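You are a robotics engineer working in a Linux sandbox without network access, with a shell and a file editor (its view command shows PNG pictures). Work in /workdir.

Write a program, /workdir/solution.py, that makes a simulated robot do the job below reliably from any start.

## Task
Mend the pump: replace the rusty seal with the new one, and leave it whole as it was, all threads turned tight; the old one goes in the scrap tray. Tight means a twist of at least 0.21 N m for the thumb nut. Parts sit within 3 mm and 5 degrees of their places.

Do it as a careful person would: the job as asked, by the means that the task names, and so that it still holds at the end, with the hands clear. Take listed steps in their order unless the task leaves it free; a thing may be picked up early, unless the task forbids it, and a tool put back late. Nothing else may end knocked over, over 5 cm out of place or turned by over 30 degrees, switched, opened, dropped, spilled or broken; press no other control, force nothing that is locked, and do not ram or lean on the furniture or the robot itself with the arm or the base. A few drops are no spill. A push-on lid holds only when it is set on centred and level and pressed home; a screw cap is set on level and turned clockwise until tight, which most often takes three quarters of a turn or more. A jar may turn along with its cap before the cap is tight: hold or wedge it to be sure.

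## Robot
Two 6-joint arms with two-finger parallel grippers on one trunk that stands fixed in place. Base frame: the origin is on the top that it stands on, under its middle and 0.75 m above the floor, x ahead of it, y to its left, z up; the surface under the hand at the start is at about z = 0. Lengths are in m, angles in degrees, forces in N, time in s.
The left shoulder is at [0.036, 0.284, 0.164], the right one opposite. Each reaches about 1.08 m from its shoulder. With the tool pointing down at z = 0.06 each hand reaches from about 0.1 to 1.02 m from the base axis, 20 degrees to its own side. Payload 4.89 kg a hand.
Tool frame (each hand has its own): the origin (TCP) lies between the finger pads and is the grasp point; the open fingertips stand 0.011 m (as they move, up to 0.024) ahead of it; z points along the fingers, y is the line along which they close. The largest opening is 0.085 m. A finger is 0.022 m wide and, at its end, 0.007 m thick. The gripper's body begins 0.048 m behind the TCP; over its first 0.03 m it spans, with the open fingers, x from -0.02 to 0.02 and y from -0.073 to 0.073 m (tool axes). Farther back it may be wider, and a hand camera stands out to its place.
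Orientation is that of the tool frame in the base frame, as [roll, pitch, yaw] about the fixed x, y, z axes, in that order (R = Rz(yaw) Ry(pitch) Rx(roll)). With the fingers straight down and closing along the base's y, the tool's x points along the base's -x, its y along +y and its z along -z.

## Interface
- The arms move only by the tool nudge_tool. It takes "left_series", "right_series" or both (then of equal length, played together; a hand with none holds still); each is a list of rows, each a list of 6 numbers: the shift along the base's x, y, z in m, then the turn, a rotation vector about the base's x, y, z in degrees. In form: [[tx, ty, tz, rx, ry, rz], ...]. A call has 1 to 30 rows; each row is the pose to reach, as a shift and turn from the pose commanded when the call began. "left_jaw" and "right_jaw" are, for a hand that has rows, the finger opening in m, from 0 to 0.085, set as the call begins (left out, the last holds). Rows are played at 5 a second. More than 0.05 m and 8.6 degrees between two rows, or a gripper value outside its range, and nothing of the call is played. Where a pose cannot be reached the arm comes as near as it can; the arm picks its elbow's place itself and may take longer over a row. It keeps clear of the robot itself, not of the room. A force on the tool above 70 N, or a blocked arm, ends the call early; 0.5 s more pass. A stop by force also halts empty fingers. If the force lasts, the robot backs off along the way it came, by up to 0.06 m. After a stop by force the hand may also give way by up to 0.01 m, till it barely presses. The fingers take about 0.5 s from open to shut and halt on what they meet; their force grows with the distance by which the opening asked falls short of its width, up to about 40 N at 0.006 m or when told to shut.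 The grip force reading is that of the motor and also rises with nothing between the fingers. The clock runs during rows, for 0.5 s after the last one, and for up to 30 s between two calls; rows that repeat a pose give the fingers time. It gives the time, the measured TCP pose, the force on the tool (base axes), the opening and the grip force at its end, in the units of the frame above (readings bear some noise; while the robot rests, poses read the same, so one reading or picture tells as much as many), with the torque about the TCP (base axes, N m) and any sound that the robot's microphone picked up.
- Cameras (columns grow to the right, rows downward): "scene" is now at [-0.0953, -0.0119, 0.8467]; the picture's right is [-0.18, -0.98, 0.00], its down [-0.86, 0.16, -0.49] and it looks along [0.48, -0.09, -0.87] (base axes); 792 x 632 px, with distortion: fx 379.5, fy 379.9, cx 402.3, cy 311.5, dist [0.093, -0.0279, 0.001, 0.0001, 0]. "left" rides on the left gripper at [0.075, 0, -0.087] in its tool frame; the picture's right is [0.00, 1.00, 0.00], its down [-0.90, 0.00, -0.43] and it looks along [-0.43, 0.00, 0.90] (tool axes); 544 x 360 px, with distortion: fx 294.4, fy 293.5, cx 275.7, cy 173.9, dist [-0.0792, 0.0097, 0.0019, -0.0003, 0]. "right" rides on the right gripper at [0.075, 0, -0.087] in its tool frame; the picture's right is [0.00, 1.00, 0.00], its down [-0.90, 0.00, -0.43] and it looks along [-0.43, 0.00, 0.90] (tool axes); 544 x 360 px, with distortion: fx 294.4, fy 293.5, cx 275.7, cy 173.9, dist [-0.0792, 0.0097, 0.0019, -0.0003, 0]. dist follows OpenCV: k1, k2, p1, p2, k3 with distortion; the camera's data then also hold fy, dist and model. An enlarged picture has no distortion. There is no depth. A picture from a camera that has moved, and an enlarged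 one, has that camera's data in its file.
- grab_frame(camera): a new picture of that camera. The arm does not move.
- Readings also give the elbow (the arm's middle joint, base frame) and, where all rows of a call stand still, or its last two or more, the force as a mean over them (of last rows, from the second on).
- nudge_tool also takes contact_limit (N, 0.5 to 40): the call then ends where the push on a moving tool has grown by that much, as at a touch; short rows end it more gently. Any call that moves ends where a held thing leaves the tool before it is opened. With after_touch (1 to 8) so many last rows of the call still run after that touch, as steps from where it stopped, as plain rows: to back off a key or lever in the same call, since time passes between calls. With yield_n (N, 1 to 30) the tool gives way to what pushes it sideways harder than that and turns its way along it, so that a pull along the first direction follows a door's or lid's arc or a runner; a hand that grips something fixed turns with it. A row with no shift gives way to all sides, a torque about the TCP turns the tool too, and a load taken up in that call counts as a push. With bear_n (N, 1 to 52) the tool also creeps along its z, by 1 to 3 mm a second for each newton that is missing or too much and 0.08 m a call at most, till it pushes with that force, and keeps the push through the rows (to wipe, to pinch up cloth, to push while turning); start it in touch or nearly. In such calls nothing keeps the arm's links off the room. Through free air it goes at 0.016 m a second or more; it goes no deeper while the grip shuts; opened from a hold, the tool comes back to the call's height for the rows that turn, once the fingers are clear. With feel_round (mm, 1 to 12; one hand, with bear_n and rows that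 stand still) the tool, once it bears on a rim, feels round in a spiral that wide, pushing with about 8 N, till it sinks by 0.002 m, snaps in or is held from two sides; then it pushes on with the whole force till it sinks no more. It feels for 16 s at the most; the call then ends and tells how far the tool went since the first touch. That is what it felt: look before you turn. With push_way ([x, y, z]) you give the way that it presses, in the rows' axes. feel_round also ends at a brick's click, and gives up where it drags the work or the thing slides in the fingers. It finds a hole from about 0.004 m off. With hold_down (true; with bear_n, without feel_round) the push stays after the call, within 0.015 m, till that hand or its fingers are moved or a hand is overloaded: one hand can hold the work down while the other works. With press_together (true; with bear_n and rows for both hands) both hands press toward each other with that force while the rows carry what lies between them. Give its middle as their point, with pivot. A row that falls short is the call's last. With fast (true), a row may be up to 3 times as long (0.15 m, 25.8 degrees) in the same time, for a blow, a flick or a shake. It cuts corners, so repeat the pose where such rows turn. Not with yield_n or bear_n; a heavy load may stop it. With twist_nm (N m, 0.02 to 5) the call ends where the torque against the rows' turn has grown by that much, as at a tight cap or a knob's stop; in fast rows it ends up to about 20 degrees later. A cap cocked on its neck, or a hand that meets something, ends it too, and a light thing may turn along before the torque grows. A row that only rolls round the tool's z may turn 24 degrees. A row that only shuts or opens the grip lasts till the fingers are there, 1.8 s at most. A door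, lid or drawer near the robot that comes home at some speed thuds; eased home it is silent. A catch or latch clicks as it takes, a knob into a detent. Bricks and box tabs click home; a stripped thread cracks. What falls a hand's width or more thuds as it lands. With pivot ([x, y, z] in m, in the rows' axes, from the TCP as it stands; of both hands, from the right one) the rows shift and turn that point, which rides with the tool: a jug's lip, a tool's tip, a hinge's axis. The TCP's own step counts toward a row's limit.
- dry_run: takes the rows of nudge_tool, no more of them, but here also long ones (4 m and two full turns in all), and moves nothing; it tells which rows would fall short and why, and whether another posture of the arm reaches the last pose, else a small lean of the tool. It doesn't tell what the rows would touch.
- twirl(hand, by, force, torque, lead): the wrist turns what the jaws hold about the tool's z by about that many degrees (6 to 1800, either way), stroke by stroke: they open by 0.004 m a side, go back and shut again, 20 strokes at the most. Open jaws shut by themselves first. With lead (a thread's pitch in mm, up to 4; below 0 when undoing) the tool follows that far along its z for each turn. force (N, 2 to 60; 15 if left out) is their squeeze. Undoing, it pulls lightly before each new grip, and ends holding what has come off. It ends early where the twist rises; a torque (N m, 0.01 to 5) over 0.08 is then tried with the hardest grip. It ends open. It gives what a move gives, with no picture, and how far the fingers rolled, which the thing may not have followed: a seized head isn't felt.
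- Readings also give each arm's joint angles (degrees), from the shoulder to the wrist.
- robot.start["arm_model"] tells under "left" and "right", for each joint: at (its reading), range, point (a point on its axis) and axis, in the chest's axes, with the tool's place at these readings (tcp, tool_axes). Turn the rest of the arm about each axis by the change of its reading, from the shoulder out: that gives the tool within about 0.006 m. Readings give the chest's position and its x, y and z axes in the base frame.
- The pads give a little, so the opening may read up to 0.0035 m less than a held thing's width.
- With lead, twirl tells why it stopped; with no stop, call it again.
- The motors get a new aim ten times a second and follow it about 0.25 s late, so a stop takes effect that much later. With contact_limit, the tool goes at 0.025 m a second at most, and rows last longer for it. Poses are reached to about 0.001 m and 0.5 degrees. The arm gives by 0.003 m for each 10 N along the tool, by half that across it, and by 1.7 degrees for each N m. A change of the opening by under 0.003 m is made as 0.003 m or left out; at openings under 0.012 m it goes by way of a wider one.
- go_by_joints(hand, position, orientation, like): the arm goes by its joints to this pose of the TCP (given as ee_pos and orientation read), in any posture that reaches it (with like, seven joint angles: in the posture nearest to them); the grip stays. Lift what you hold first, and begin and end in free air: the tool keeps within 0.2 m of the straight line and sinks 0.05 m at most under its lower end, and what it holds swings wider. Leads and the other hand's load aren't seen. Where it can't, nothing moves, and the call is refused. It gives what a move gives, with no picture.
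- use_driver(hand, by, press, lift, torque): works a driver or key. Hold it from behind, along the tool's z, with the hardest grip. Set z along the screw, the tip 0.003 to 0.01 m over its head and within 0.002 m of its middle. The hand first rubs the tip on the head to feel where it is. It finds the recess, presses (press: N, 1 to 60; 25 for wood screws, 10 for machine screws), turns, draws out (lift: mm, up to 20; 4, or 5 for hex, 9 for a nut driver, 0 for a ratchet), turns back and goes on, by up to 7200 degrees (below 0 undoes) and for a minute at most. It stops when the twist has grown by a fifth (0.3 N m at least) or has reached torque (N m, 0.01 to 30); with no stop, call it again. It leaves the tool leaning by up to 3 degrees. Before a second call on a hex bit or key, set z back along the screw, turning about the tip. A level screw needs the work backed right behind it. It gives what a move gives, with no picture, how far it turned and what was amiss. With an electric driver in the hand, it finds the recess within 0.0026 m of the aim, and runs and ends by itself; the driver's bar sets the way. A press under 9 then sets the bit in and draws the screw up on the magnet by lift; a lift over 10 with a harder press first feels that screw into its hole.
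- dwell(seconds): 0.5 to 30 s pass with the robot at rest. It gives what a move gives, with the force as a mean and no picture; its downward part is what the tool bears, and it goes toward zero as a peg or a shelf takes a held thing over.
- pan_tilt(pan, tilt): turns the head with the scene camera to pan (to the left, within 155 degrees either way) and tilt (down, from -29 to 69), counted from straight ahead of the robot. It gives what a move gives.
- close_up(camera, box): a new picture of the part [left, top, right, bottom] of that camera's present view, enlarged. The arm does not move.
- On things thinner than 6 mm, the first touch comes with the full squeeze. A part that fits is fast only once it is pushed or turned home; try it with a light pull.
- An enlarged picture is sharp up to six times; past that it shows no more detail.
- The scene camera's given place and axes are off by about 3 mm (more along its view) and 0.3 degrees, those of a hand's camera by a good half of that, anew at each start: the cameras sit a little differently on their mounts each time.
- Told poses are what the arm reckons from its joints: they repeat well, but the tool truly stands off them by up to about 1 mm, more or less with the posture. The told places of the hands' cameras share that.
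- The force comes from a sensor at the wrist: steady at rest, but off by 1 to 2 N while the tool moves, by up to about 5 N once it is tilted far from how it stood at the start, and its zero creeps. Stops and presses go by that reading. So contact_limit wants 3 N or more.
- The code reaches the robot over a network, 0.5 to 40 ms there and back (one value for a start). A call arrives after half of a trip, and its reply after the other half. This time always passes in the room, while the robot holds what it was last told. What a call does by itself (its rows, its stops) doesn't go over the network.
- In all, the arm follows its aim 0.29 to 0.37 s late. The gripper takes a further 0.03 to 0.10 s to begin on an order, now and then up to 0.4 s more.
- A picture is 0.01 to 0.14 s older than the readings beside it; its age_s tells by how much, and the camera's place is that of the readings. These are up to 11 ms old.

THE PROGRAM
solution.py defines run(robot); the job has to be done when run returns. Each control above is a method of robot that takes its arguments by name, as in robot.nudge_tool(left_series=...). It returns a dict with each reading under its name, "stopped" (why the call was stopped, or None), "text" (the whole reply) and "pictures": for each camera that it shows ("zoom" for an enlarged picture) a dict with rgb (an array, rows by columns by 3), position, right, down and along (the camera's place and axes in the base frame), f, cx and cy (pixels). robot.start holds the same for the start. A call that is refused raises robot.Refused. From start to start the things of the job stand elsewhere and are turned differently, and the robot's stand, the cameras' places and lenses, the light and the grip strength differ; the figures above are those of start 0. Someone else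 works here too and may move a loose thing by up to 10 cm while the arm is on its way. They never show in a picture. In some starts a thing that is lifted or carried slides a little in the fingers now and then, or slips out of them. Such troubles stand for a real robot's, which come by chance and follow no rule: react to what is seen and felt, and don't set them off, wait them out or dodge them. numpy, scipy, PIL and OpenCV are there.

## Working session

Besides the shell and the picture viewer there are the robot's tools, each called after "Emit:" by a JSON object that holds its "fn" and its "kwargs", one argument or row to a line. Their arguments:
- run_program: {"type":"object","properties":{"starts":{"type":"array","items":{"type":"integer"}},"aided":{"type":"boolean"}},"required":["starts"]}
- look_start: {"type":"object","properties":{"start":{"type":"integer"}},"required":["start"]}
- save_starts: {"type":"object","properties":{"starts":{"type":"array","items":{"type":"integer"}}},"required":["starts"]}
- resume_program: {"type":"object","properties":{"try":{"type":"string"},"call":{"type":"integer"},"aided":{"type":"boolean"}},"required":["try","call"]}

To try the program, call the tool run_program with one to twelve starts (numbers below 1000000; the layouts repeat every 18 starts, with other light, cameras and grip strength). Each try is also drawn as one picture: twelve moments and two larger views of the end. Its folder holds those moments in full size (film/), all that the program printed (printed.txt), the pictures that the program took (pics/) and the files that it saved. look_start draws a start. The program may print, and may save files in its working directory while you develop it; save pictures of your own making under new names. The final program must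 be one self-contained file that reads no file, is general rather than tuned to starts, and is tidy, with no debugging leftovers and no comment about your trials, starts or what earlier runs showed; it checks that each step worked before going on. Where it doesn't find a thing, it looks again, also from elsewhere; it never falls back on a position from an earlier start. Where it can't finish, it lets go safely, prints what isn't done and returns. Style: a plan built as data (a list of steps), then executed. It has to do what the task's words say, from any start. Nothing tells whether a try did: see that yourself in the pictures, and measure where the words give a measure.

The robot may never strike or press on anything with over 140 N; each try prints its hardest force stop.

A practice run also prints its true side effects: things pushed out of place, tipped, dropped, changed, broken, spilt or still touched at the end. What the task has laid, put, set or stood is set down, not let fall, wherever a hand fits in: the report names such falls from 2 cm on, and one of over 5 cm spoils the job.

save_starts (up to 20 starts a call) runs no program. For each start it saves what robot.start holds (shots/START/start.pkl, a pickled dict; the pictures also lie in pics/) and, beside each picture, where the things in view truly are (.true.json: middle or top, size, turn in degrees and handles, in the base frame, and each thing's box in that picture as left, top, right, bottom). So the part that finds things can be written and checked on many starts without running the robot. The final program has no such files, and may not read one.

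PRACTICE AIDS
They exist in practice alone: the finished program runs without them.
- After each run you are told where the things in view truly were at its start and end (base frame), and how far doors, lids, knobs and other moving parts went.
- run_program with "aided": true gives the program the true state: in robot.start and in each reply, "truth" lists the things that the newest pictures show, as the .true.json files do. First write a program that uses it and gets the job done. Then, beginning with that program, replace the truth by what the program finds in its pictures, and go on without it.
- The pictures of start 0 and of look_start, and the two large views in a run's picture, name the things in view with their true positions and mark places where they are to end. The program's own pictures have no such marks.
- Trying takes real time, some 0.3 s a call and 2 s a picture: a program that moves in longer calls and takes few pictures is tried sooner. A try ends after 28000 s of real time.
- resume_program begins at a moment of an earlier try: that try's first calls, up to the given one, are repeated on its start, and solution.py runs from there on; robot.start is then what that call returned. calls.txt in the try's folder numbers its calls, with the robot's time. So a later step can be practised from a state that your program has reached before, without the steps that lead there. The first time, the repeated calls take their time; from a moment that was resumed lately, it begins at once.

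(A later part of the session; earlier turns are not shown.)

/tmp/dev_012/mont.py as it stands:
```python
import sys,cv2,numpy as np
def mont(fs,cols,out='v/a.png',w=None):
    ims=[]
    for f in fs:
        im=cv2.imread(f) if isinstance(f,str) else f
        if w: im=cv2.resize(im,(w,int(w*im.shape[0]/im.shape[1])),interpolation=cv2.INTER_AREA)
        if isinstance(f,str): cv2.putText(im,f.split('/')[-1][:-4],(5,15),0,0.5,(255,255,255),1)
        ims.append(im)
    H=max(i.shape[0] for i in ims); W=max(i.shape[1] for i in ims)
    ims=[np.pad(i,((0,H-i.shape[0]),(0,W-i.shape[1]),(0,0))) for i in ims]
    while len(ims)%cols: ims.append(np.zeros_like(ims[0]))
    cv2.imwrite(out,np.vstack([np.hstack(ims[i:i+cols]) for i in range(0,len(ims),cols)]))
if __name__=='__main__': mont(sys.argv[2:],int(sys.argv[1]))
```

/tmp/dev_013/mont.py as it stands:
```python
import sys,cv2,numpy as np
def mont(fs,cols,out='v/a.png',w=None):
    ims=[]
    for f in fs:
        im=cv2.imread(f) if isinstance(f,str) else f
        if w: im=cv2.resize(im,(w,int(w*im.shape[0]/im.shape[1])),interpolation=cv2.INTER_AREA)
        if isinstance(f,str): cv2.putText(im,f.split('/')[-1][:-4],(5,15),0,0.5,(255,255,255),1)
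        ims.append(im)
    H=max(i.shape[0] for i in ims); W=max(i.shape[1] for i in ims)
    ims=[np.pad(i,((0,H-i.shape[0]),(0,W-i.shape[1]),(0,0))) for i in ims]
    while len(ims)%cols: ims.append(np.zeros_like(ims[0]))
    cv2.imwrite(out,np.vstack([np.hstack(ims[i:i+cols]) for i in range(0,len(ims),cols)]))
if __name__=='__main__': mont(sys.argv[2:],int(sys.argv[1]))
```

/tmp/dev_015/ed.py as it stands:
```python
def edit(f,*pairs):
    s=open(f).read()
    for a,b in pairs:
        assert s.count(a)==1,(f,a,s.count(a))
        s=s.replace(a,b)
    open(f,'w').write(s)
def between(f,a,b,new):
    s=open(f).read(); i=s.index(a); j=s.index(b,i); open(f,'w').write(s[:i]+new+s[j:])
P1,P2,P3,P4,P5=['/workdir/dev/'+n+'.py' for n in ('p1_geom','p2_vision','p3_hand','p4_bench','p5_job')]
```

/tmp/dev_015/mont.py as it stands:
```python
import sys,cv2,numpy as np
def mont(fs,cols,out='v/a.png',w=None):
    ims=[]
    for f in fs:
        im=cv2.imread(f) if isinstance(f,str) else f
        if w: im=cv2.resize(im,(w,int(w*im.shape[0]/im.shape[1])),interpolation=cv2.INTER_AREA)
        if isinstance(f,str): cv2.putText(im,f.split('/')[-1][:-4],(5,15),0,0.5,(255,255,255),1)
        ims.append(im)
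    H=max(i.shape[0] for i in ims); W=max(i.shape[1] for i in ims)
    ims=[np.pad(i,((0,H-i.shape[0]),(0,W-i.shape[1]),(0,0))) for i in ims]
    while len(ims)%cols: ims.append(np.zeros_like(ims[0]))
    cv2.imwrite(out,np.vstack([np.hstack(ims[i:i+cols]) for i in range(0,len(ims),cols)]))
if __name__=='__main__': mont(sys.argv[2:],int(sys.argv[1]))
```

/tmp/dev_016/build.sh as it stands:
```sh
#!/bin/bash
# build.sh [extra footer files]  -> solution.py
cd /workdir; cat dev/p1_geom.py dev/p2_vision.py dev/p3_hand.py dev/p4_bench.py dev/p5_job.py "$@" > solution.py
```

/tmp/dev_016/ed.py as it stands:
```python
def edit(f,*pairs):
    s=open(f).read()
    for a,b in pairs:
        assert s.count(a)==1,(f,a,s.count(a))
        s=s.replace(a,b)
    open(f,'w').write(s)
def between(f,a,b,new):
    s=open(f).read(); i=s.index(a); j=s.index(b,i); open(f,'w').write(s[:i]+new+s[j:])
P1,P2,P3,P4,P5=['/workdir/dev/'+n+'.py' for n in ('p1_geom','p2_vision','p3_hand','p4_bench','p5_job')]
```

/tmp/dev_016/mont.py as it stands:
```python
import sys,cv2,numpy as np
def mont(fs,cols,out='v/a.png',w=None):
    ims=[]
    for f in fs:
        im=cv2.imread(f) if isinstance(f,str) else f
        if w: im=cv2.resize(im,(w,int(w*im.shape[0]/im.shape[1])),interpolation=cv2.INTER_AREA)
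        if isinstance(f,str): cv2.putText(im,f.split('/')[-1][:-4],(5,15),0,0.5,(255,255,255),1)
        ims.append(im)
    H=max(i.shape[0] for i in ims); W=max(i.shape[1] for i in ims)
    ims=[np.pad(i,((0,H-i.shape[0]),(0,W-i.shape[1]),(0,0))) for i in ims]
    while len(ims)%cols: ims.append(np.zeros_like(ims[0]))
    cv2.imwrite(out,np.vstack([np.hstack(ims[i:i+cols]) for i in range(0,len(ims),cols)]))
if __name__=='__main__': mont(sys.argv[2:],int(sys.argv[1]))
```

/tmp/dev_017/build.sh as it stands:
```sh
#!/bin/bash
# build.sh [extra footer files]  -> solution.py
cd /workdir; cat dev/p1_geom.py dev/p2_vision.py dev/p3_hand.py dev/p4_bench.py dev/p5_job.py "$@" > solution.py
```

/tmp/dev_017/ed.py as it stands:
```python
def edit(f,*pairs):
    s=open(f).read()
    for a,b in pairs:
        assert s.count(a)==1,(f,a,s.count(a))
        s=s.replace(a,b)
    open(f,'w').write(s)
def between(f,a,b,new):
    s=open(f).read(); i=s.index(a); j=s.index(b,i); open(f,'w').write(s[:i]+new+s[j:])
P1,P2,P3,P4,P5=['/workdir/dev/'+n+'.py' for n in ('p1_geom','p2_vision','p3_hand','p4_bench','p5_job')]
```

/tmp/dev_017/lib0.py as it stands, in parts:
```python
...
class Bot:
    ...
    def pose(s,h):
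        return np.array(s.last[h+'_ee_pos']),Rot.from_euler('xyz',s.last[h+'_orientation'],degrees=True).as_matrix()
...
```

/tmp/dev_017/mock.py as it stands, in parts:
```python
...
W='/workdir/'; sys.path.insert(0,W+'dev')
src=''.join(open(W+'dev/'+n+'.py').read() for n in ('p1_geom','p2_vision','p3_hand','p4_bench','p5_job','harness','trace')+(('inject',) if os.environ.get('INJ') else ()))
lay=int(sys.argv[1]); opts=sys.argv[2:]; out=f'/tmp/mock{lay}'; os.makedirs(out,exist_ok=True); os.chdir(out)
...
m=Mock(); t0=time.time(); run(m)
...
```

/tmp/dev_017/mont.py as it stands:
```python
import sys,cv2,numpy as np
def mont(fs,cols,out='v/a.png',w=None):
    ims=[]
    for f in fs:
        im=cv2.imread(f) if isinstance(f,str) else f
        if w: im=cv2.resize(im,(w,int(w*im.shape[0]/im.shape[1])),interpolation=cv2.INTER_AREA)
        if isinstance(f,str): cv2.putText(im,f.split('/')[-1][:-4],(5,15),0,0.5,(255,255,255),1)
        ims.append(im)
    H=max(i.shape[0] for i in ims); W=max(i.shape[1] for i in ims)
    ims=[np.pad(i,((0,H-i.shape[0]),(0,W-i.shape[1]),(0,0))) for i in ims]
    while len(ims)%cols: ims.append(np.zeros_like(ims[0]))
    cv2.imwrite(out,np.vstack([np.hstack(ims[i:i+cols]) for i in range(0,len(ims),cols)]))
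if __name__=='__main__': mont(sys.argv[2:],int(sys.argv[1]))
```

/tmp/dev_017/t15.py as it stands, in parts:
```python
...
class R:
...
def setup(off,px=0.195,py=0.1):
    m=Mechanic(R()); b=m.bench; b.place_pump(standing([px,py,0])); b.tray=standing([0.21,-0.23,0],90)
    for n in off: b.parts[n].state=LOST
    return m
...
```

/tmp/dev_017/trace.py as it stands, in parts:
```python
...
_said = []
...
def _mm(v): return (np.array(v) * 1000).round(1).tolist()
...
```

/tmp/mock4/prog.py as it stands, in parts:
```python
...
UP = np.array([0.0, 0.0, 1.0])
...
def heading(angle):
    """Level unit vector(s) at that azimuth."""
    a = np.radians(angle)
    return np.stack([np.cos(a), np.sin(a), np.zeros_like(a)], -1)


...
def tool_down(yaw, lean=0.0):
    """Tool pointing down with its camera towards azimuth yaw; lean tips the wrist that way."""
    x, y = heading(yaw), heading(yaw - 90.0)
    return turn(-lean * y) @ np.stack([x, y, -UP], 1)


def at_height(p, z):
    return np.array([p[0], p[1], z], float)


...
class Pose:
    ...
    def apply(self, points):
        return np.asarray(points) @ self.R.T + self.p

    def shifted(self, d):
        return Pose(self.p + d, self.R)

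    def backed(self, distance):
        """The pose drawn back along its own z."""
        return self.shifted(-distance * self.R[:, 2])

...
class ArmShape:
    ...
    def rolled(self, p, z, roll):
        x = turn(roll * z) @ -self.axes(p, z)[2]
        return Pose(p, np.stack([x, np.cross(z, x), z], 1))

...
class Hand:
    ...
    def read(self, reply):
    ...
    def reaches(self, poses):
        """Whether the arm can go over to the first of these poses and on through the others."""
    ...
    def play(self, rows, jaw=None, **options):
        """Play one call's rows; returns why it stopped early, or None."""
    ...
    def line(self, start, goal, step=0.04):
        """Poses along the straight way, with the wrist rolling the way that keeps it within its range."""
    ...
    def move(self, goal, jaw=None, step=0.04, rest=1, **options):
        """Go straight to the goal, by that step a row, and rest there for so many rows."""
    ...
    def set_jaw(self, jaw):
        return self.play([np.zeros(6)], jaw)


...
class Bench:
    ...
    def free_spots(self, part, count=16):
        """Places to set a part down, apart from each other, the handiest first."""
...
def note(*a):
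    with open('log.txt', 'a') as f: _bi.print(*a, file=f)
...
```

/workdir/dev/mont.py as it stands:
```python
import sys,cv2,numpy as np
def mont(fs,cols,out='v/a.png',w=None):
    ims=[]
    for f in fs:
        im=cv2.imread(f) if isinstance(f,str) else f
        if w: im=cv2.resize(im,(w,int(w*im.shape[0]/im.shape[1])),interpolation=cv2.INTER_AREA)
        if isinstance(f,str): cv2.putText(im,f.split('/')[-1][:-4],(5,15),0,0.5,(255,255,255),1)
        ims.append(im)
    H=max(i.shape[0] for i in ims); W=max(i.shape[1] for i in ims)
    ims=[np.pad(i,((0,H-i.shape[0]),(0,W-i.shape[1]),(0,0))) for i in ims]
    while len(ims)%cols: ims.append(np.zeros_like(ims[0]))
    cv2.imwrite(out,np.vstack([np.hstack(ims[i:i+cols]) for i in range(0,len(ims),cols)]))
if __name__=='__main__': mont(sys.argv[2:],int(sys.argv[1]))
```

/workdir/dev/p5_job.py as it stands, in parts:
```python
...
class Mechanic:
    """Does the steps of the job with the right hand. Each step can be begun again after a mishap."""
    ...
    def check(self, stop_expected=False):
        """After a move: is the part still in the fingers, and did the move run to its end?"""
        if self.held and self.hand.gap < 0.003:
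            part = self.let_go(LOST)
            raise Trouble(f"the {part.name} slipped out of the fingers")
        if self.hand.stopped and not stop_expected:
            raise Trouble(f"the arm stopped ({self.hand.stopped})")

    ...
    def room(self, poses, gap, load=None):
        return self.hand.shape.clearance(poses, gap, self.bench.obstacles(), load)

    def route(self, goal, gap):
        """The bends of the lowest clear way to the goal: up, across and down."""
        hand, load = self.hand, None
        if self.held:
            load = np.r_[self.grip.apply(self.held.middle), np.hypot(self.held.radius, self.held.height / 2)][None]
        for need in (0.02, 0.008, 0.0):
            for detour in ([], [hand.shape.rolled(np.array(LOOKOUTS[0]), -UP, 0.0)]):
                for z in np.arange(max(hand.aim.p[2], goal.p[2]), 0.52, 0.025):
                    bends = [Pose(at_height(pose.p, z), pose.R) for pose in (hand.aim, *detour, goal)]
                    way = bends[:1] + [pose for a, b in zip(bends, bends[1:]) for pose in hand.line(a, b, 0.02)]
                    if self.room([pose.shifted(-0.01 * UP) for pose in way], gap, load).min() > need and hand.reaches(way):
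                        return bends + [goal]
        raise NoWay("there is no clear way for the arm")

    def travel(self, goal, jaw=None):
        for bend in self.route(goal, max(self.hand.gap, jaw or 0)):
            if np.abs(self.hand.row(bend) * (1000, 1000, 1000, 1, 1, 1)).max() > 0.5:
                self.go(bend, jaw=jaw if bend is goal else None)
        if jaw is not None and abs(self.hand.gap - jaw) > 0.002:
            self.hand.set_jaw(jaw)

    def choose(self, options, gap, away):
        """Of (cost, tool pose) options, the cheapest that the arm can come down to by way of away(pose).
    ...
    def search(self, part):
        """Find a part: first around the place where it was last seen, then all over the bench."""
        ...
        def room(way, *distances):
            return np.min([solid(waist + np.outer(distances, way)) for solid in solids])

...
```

```bash
cd /workdir; cat > dev/spill.py <<'E'


# ---- practice mishaps (development only): parts are let fall in awkward places and attitudes
_SP = dict(done=set(), rng=None, skipped=[])
def _spill(m, options):
    hand = m.hand
    try:
        goal = m.choose(options, max(hand.gap, 0.045), lambda pose: pose.shifted(0.03 * UP)); m.travel(goal)
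    except NoWay as e:
        note('SPILL impossible', m.held.name, e); return
    note('INJECT drop', m.held.name, _mm((hand.pose * m.grip).p), 'tilt %.0f' % (hand.pose * m.grip).tilt)
    hand.set_jaw(hand.gap + 0.014); hand.play([np.zeros(6)] * 2); hand.move(hand.aim.backed(0.03)); hand.set_jaw(0.0)
    m.check()
_lift = Mechanic.lift
def _lift2(m):
    rng = _SP['rng'] = _SP['rng'] or np.random.default_rng(int(np.asarray(m.hand.robot.start['pictures']['right']['rgb']).sum()))
    _lift(m); part, b = m.held, m.bench
    if part.name in _SP['done'] or m.hand.aim.p[2] < 0.12: return
    _SP['done'].add(part.name); yaws = np.arange(-180.0, 180.0, 20.0)
    def over(xy, heights, leans):
        return [(300 * h + 0.1 * abs(l - leans[0]), Pose(at_height(xy, h), tool_down(y, l)).backed(0.018)) for h in heights for l in leans for y in yaws]
    if part.name == 'nut 1' and rng.random() < 0.5:
        _spill(m, over(b.tray.apply([rng.choice([-0.038, 0.038]), rng.choice([-0.028, 0.028]), 0]), (0.04, 0.05, 0.07), (0, -20, 20, -40)))
    elif part.name == 'nut 2' and rng.random() < 0.6:
        _spill(m, over(0.068 * heading(rng.choice([-1, 1, 1]) * rng.uniform(35, 60)), (0.03, 0.05, 0.08, 0.11, 0.14), (-45, -30, -15, 0, 15, 30)))
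    elif part.name == 'nut 3' and rng.random() < 0.5:
        _spill(m, over(b.pump.p + 0.083 * heading(rng.uniform(100, 260)), (0.03, 0.05, 0.08, 0.11, 0.14), (-45, -30, -15, 0, 15, 30)))
    elif not part.small and rng.random() < 0.8:
        spots = b.free_spots(part, 30); rng.shuffle(spots)
        _spill(m, [(k + c, p) for k, s in enumerate(spots[:8]) for c, p in over(s, (0.09, 0.11, 0.13), (-100,))])
    elif part.name == 'shaft cap' and rng.random() < 0.4:
        _spill(m, over(b.pump.p + 0.027 * heading(rng.uniform(0, 360)), (0.18, 0.195), (rng.choice([0, -45]),)))
    elif part.name == 'rusty seal' and rng.random() < 0.6:
        _spill(m, over(b.pump.p + 0.021 * heading(rng.uniform(0, 360)), (0.18, 0.195, 0.21), (rng.choice([0, -60, -80]),)))
Mechanic.lift = _lift2
def print(*a):
    note('PRINT', *a)
    if a not in _said and 'slipped' not in a[0]: _bi.print(a[0][:90])
    _said.append(a)
_make_plan2 = make_plan
def make_plan(m):
    def tolerant(task, action):
        fails = []
        def f(*a):
            if any(p in _SP['skipped'] for p in a): return
            try: return action(*a)
            except Trouble as e:
                if 'slipped' not in str(e): fails.append(e)
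                if len(fails) < 4 and 'not found' not in str(e): raise
                print('SKIP ' + task + ': ' + str(e)); _SP['skipped'] += a
                if len(_SP['skipped']) > 2 or not a or m.held: raise RuntimeError('dev: gave up')
        return f
    return [(t, tolerant(t, a), p) for t, a, p in _make_plan2(m) if 'tight' not in t]
E
sed -i "s/_wrap(Mechanic, 'grasp', .*/&\n_wrap(Mechanic, 'drag_out', lambda s, r, part: note('   dragged', part.name))/" dev/trace.py
sed -i "s/(('inject',) if os.environ.get('INJ') else ())/((os.environ['INJ'],) if os.environ.get('INJ') else ())/" dev/mock.py
(for l in 0 2 5; do python dev/mock.py $l | head -3 | cut -c1-100; done > /tmp/o1 2>&1) & (for l in 11 16; do python dev/mock.py $l | head -3| cut -c1-100; done; INJ=spill timeout 400 python dev/mock.py 4 | cut -c1-200) > /tmp/o2 2>&1; wait; cat /tmp/o1 /tmp/o2; grep -E "INJECT|SPILL" /tmp/mock4/log.txt; for l in 0 2 5 11 14 16 3; do grep -A60 "STEP put the rusty" /tmp/mock$l/log.txt | grep chose | sed -n 2p; done
```

```text
The pump is mended.
sim 1003 s, real 48 s, 149 pictures unused {}
rusty seal [9.0, -330.0, -121.0] False | new seal [0.1, 0.0, 0.0] False | impeller [-0.1, -0.0, 0.0]
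The pump is mended.
sim 999 s, real 50 s, 149 pictures unused {}
rusty seal [-29.0, -182.0, -121.0] False | new seal [-0.0, 0.1, 0.0] False | impeller [-0.0, 0.0, 0.
The pump is mended.
sim 1002 s, real 48 s, 149 pictures unused {}
rusty seal [-5.0, -209.9, -121.0] False | new seal [0.0, 0.0, 0.0] False | impeller [-0.0, 0.1, 0.0]
The pump is mended.
sim 1005 s, real 48 s, 149 pictures unused {}
rusty seal [-148.6, -264.5, -121.0] False | new seal [0.0, -0.1, 0.0] False | impeller [-0.1, -0.0, 
The pump is mended.
sim 998 s, real 49 s, 149 pictures unused {}
rusty seal [7.0, -312.0, -121.0] False | new seal [-0.0, 0.0, 0.0] False | impeller [-0.0, 0.1, 0.0]
unscrew nut 2: the fingers could not get about the nut 2
SKIP unscrew nut 2: the fingers could not get about the nut 2
unscrew nut 3: the fingers could not get about the nut 3
SKIP unscrew nut 3: the fingers could not get about the nut 3
SKIP take out the diffuser: the diffuser was not found
: raise RuntimeError('dev: gave up')
                                                   ^^^^^^^^^^^^^^^^^^^^^^^^^^^^^^^^^^
RuntimeError: dev: gave up

sim 910 s, real 233 s, 115 pictures unused {}
rusty seal [0.0, 0.0, 0.0] False | new seal [63.0, -196.0, -125.0] False | impeller [0.0, 0.0, 0.0] False | shaft cap [0.0, 0.0, 0.0] True | diffuser [105.8, -466.8, -106.1] False | cover [215.0, -318
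INJECT drop nut 2 [52.1, 38.4, 102.3] tilt 30
INJECT drop nut 3 [139.3, 47.4, 184.8] tilt 45
INJECT drop cover [335.8, -360.9, 115.9] tilt 100
INJECT drop diffuser [300.9, -366.8, 112.4] tilt 100
   chose [154.0, -230.0, 30.5] yaw 180 lean 0 dry 82
   chose [166.0, -82.0, 30.5] yaw 180 lean 0 dry 82
   chose [190.0, -110.0, 30.5] yaw 180 lean 0 dry 82
   chose [-3.7, -214.5, 30.5] yaw 140 lean 0 dry 82
   chose [162.0, -190.0, 30.5] yaw 180 lean 0 dry 82
   chose [202.0, -262.0, 30.5] yaw 160 lean 0 dry 82
   chose [62.0, -150.0, 30.5] yaw 180 lean 0 dry 82
```

```bash
cd /workdir; grep -A400 "INJECT drop diffuser" /tmp/mock4/log.txt | grep -E "sightings|confirm|PRINT" | cut -c1-200; grep -A400 "INJECT drop cover" /tmp/mock4/log.txt | grep -E "sightings|confirm|PRINT|chose|grip|grasped" | head -20| cut -c1-200
```

```text
PRINT take out the diffuser: the diffuser slipped out of the fingers
   sightings diffuser []
   sightings diffuser []
   sightings diffuser []
   sightings diffuser []
   sightings diffuser []
PRINT SKIP take out the diffuser: the diffuser was not found
PRINT take off the cover: the cover slipped out of the fingers
   sightings cover [[338.5, -362.5, 10.0], [182.5, 57.5, 10.0]]
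   chose [338.5, -362.5, 120.0] yaw 180 lean 0 dry 224
   chose [357.3, -395.1, 113.4] yaw -60 lean 20 dry 227
   chose [357.3, -329.9, 113.4] yaw 60 lean 20 dry 230
   confirm cover True [335.8, -360.9, 72.0] tilt 90.0 yaw -10.0 share 0.79 n 1297 col 0.99 TRUE [0.332, -0.3825, 0.0719] tilt 90 yaw -10
   chose [328.4, -411.4, 77.7] yaw -135 lean 71 dry 233
   confirm cover True [335.9, -360.6, 72.0] tilt 90.0 yaw -10.0 share 0.66 n 593 col 1.00 TRUE [0.332, -0.3825, 0.0719] tilt 90 yaw -10
   confirm cover True [335.8, -360.7, 72.0] tilt 90.0 yaw -10.0 share 0.70 n 505 col 0.96 TRUE [0.332, -0.3825, 0.0719] tilt 90 yaw -10
   confirm cover True [335.8, -360.7, 72.0] tilt 90.0 yaw -9.9 share 0.78 n 463 col 0.98 TRUE [0.332, -0.3825, 0.0719] tilt 90 yaw -10
   confirm cover True [335.8, -360.7, 72.0] tilt 90.0 yaw -9.9 share 0.80 n 438 col 1.00 TRUE [0.332, -0.3825, 0.072] tilt 90 yaw -10
   grasped cover [-11.9, 0.1, 50.0] tilt 160.0
   chose [415.9, -218.1, 51.1] yaw 180 lean 20 dry 235
   grip cover  [-12.0, -0.0, 50.0] tilt 160.0 steady 0.81 slid 0.82 n 437 slid at [-12.0, -0.0, 50.0] world [410.0, -218.0, 49.9] TRUE [0.41, -0.218, 0.0721] tilt 0 yaw -165
   confirm cover True [410.0, -218.0, 0.0] tilt 0.0 yaw -45.0 share 0.74 n 493 col 0.99 TRUE [0.41, -0.218, 0.022] tilt 0 yaw -165
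   chose [195.0, 100.0, 179.2] yaw 180 lean 0 dry 241
   confirm diffuser True [195.0, 100.0, 147.0] tilt 0.0 yaw -0.0 share 0.79 n 341 col 1.00 TRUE [0.195, 0.1, 0.1579] tilt 0 yaw 0
   confirm diffuser True [195.0, 100.0, 147.0] tilt 0.0 yaw -0.0 share 0.82 n 333 col 1.00 TRUE [0.195, 0.1, 0.1579] tilt 0 yaw 0
   confirm diffuser True [195.0, 100.0, 147.0] tilt 0.0 yaw -0.0 share 0.81 n 297 col 1.00 TRUE [0.195, 0.1, 0.1579] tilt 0 yaw 0
   confirm diffuser True [195.0, 100.0, 147.0] tilt 0.0 yaw -0.0 share 0.85 n 293 col 1.00 TRUE [0.195, 0.1, 0.1579] tilt 0 yaw 0
```

```bash
cd /workdir; grep -A60 "INJECT drop diffuser" /tmp/mock4/log.txt | grep -E "picture" | head -12 | cut -c1-60; n=$(grep -A60 "INJECT drop diffuser" /tmp/mock4/log.txt | grep grab_frame | head -1 | awk '{print $3}'); python dev/mont.py 4 $(for k in 0 1 2 3 4 5 6 7; do printf "/tmp/mock4/%03d.png " $((n+k)); done)
```

```text
[ WARN:0@0.009] global loadsave.cpp:275 findDecoder imread_('/tmp/mock4/000.png'): can't open/read file: check file path/integrity
Traceback (most recent call last):
  File "/workdir/dev/mont.py", line 13, in <module>
    if __name__=='__main__': mont(sys.argv[2:],int(sys.argv[1]))
                             ~~~~^^^^^^^^^^^^^^^^^^^^^^^^^^^^^^^
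  File "/workdir/dev/mont.py", line 9, in mont
    H=max(i.shape[0] for i in ims); W=max(i.shape[1] for i in ims)
  File "/workdir/dev/mont.py", line 9, in <genexpr>
    H=max(i.shape[0] for i in ims); W=max(i.shape[1] for i in ims)
          ^^^^^^^
AttributeError: 'NoneType' object has no attribute 'shape'
```

View /workdir/v/a.png

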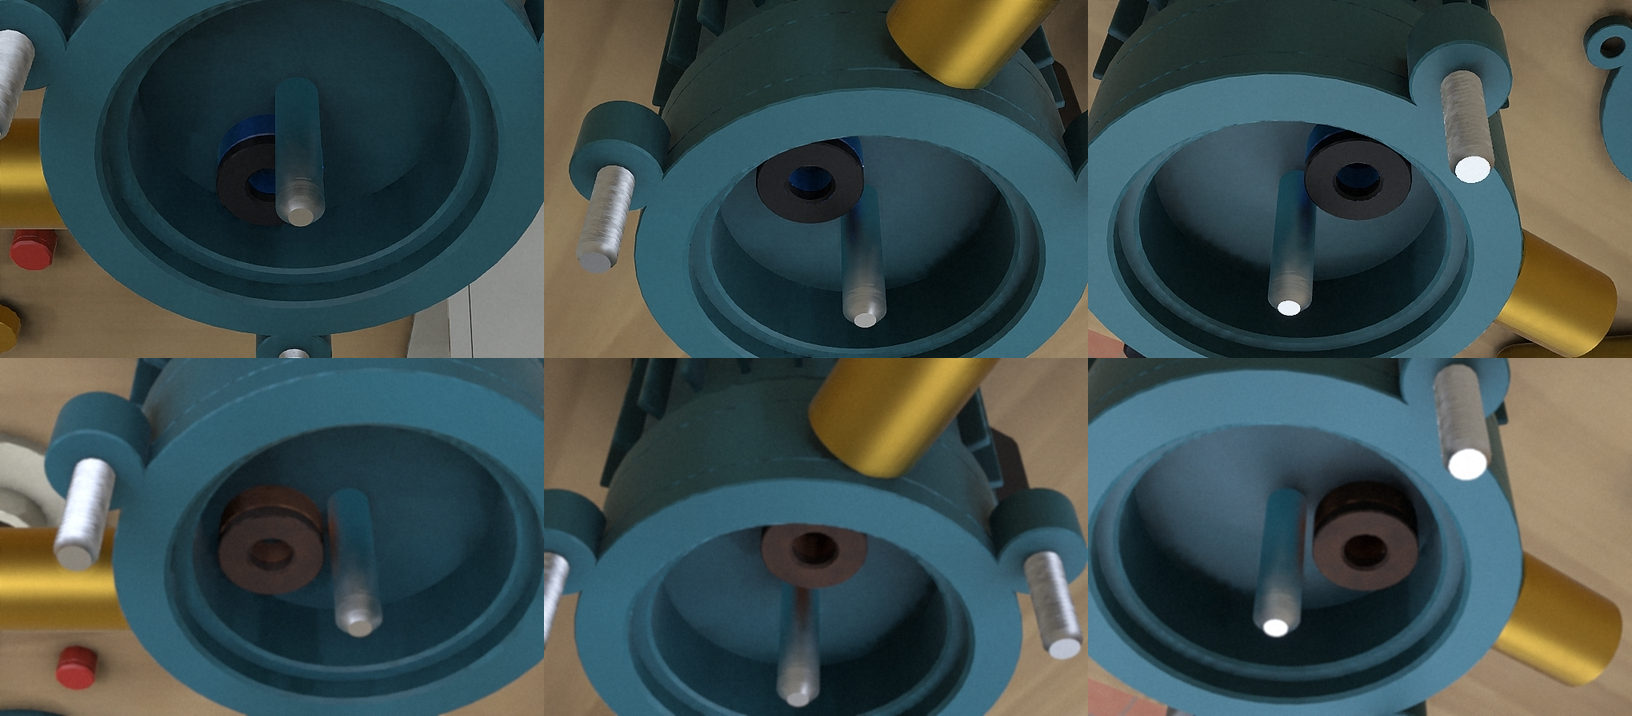

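```bash
cd /workdir; grep -B8 -A12 "INJECT drop diffuser" /tmp/mock4/log.txt | cut -c1-200; cat > /tmp/a.py <<'E'
import sys; sys.argv=['']
exec(open('/workdir/dev/t16.py').read())
import re
l=[l for l in open('/tmp/mock4/log.txt') if l.startswith('  #') and ' p [' in l][-1]
p=eval(re.search(r' p (\[.*?\])',l)[1]); o=eval(re.search(r' o (\[.*?\])',l)[1])
m=setup(allp); h=m.hand; h.aim=h.pose=Pose(np.array(p),Rotation.from_euler('xyz',o,degrees=True).as_matrix()); h.gap=0
print(h.aim.R[:,2],h.roll)
for z in (0.1,0.15,0.2,0.26,0.3,0.35,0.43):
    print(z,m.room([Pose(at_height(h.aim.p,z),h.aim.R)],0.085))
g=h.shape.rolled(np.array([0.195,0.1,0.26]),-UP,0)
print((m.room(h.line(Pose(at_height(h.aim.p,0.3),h.aim.R),Pose(at_height(g.p,0.3),g.R),0.02),0.085)*1000).round())
E
python /tmp/a.py
```

```text
  #759 picture 115 close_up {'camera': 'right', 'box': [93, 94, 458, 335]}
   confirm diffuser True [195.0, 100.0, 147.0] tilt 0.0 yaw -0.0 share 0.85 n 293 col 1.00 TRUE [0.195, 0.1, 0.1579] tilt 0 yaw 0
   grasped diffuser [-0.0, -0.0, 32.2] tilt 180.0
  #760 t=899(0s) r nudge n=10 {'contact_limit': 15} | p [0.195, 0.1, 0.2292] o [180.0, 0.0, -180.0] F [0.0, 0.0, 0.0] T [0.0, 0.0, 0.0] gap 0.0376 0.1 q6 0.5
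   chose [330.7, -355.9, 106.9] yaw 20 lean 100 dry 243
  #763 t=900(0s) r nudge n=3 {} | p [0.195, 0.1, 0.2792] o [180.0, 0.0, -180.0] F [0.0, 0.0, 0.0] T [0.0, 0.0, 0.0] gap 0.0376 0.1 q6 0.5
  #764 t=905(0s) r nudge n=20 {} | p [0.3307, -0.3559, 0.2792] o [-0.0, -80.0, 20.0] F [0.0, 0.0, 0.0] T [0.0, 0.0, 0.0] gap 0.0376 0.1 q6 0.5
  #765 t=907(0s) r nudge n=6 {} | p [0.3307, -0.356, 0.1069] o [-0.0, -80.0, 20.0] F [0.0, 0.0, 0.0] T [0.0, 0.0, 0.0] gap 0.0376 0.1 q6 0.5
INJECT drop diffuser [300.9, -366.8, 112.4] tilt 100
MOCK fall 0.07111656190065016
  #766 t=907(0s) r nudge n=1 {'right_jaw': 0.0516} | p [0.3307, -0.356, 0.1069] o [-0.0, -80.0, 20.0] F [0.0, 0.0, 0.0] T [0.0, 0.0, 0.0] gap 0.0516 0.1 q6 0.5
  #767 t=908(0s) r nudge n=2 {} | p [0.3307, -0.356, 0.1069] o [-0.0, -80.0, 20.0] F [0.0, 0.0, 0.0] T [0.0, 0.0, 0.0] gap 0.0516 0.1 q6 0.5
  #768 t=909(0s) r nudge n=2 {} | p [0.3584, -0.3459, 0.1017] o [-0.0, -80.0, 20.0] F [0.0, 0.0, 0.0] T [0.0, 0.0, 0.0] gap 0.0516 0.1 q6 0.5
  #769 t=910(0s) r nudge n=1 {'right_jaw': 0.0} | p [0.3584, -0.3459, 0.1017] o [-0.0, -80.0, 20.0] F [0.0, 0.0, 0.0] T [0.0, 0.0, 0.0] gap 0 0.1 q6 0.5
PRINT take out the diffuser: the diffuser slipped out of the fingers
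   pump False [195.0, 100.0] yaw 7.99 share 0.00 worst 0.00 n 0 views 0 
   find_pump False ([195.0, 100.0, 0.0], -0.010022282738161829)
STEP take out the diffuser
   sightings diffuser []
   sightings diffuser []
   sightings diffuser []
[-0.92541658 -0.33682409  0.17364818] 3.159929486018589
0.1 [0.01246945]
0.15 [0.06246945]
0.2 [0.06386671]
0.26 [0.05428151]
0.3 [0.04787165]
0.35 [0.0403956]
0.43 [0.03145085]
[54. 60. 66. 72. 79. 86. 87. 89. 90. 92. 93. 94. 95. 95. 96. 96. 96. 95.
 95. 94. 93. 92. 91. 89.]
```

```bash
cd /workdir; cat > /tmp/e.py <<'E'
exec(open('/workdir/dev/ed.py').read())
edit(P5,('''                    if self.room([pose.shifted(-0.01 * UP) for pose in way], gap, load).min() > need and hand.reaches(way):
                        return bends + [goal]
''','''                    room = self.room([pose.shifted(-0.01 * UP) for pose in way], gap, load)
                    leaves_tight_place = z > 0.4 and room.min() > max(room[0] - 0.001, -0.03)
                    if (room.min() > need or leaves_tight_place) and hand.reaches(way):
                        return bends + [goal]
'''))
edit('/workdir/dev/spill.py',('lambda pose: pose.shifted(0.03 * UP)); m.travel','lambda pose: pose.backed(0.035)); m.travel'))
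E
python /tmp/e.py; INJ=spill timeout 500 python dev/mock.py 4 | cut -c1-200;  grep -A400 "INJECT drop diffuser" /tmp/mock4/log.txt | grep -E "sightings|confirm|PRINT|chose|grip|grasped|INJ" | head -40| cut -c1-200
```

```text
unscrew nut 2: the fingers could not get about the nut 2
SKIP unscrew nut 2: the fingers could not get about the nut 2
unscrew nut 3: the fingers could not get about the nut 3
SKIP unscrew nut 3: the fingers could not get about the nut 3
The pump is mended.
sim 1390 s, real 288 s, 217 pictures unused {}
rusty seal [15.0, -330.0, -121.0] False | new seal [0.0, 0.0, 0.0] False | impeller [0.1, 0.0, 0.0] False | shaft cap [-0.0, -0.0, 0.0] True | diffuser [0.0, 0.0, 0.0] False | cover [-0.0, -0.1, 0.0] 
INJECT drop diffuser [311.6, -348.4, 112.4] tilt 100
PRINT take out the diffuser: the diffuser slipped out of the fingers
   sightings diffuser [[311.5, -350.5, 10.0], [248.5, -671.5, 10.0], [116.5, -656.5, 10.0]]
   chose [311.5, -350.5, 120.0] yaw 180 lean 0 dry 257
   chose [330.3, -383.1, 113.4] yaw -60 lean 20 dry 260
   chose [330.3, -317.9, 113.4] yaw 60 lean 20 dry 263
   confirm diffuser True [311.5, -348.2, 40.9] tilt 90.0 yaw -169.8 share 0.86 n 812 col 1.00 TRUE [0.3135, -0.3589, 0.0409] tilt 90 yaw 10
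   chose [315.3, -379.1, 46.9] yaw 135 lean 71 dry 266
   confirm diffuser True [311.6, -348.2, 40.9] tilt 90.0 yaw -169.8 share 0.78 n 355 col 1.00 TRUE [0.3135, -0.3589, 0.0409] tilt 90 yaw 10
   confirm diffuser True [311.6, -348.2, 40.9] tilt 90.0 yaw -169.8 share 0.78 n 348 col 1.00 TRUE [0.3135, -0.3589, 0.0409] tilt 90 yaw 10
   confirm diffuser True [311.6, -348.2, 40.9] tilt 90.0 yaw -169.8 share 0.81 n 284 col 1.00 TRUE [0.3135, -0.3589, 0.0409] tilt 90 yaw 10
   confirm diffuser True [311.6, -348.2, 40.9] tilt 90.0 yaw -169.8 share 0.87 n 282 col 1.00 TRUE [0.3135, -0.3589, 0.0409] tilt 90 yaw 10
   grasped diffuser [4.8, -0.0, 31.3] tilt 160.0
   chose [451.8, -58.0, 31.0] yaw 180 lean 20 dry 268
   grip diffuser  [4.7, 0.0, 31.3] tilt 160.1 steady 0.94 slid 0.95 n 282 slid at [4.7, 0.0, 31.4] world [458.0, -57.9, 50.0] TRUE [0.4579, -0.0579, 0.0609] tilt 0 yaw -15
   confirm diffuser True [458.0, -57.9, 0.0] tilt 0.0 yaw 173.3 share 0.85 n 351 col 1.00 TRUE [0.4579, -0.0579, 0.0109] tilt 0 yaw -15
   chose [195.0, 100.0, 183.5] yaw 180 lean 0 dry 274
   confirm shaft cap True [195.0, 100.0, 157.0] tilt 0.0 yaw -0.0 share 0.84 n 75 col 1.00 TRUE [0.195, 0.1, 0.1639] tilt 0 yaw 0
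   confirm shaft cap True [195.0, 100.0, 157.0] tilt 0.0 yaw -0.0 share 0.89 n 73 col 1.00 TRUE [0.195, 0.1, 0.1639] tilt 0 yaw 0
   confirm shaft cap True [195.0, 100.0, 157.0] tilt 0.0 yaw -0.0 share 0.89 n 73 col 1.00 TRUE [0.195, 0.1, 0.1639] tilt 0 yaw 0
   confirm shaft cap True [195.0, 100.0, 157.0] tilt 0.0 yaw -0.0 share 0.86 n 73 col 0.99 TRUE [0.195, 0.1, 0.1639] tilt 0 yaw 0
   grasped shaft cap [-0.0, -0.0, 26.5] tilt 180.0
   chose [314.0, -130.0, 26.5] yaw 180 lean 0 dry 276
   grip shaft cap  [0.0, -0.0, 26.5] tilt 179.9 steady 0.88 slid 0.88 n 73 slid at [0.2, 0.0, 26.1] world [313.9, -130.0, 50.0] TRUE [0.314, -0.1299, 0.0569] tilt 0 yaw 0
   confirm shaft cap True [314.0, -130.0, 0.0] tilt 0.0 yaw 0.0 share 0.86 n 75 col 1.00 TRUE [0.314, -0.13, 0.0069] tilt 0 yaw 0
   chose [195.0, 100.0, 171.2] yaw 180 lean 0 dry 282
   confirm impeller True [195.0, 100.0, 137.0] tilt 0.0 yaw -0.0 share 0.78 n 262 col 1.00 TRUE [0.195, 0.1, 0.1468] tilt 0 yaw 0
   confirm impeller True [195.0, 100.0, 137.0] tilt 0.0 yaw -0.0 share 0.75 n 249 col 0.99 TRUE [0.195, 0.1, 0.1468] tilt 0 yaw 0
   confirm impeller True [195.0, 100.0, 137.0] tilt 0.0 yaw -0.0 share 0.74 n 204 col 0.98 TRUE [0.195, 0.1, 0.1468] tilt 0 yaw 0
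   confirm impeller True [195.0, 100.0, 137.0] tilt 0.0 yaw -0.0 share 0.78 n 202 col 0.98 TRUE [0.195, 0.1, 0.1468] tilt 0 yaw 0
   grasped impeller [0.0, -0.0, 34.2] tilt 180.0
   chose [146.7, -99.9, 106.9] yaw 20 lean 100 dry 284
INJECT drop impeller [115.1, -111.4, 112.8] tilt 100
PRINT take out the impeller: the impeller slipped out of the fingers
   sightings impeller [[116.5, -110.5, 10.0], [137.5, 33.5, 10.0]]
   chose [78.9, -110.5, 113.4] yaw 180 lean 20 dry 298
   chose [135.3, -143.1, 113.4] yaw -60 lean 20 dry 301
   chose [119.8, -73.0, 113.4] yaw 85 lean 20 dry 304
   confirm impeller True [115.0, -111.5, 34.7] tilt 90.0 yaw -71.2 share 0.90 n 641 col 1.00 TRUE [0.1242, -0.1081, 0.0347] tilt 90 yaw 110
   chose [145.8, -100.3, 42.6] yaw -160 lean 70 dry 307
```

```bash
cd /workdir; dev/build.sh dev/harness.py dev/trace.py dev/spill.py; python -c "import ast;ast.parse(open('solution.py').read())"; cp -r dev /tmp/dev_018
```

```text
(no output)
```

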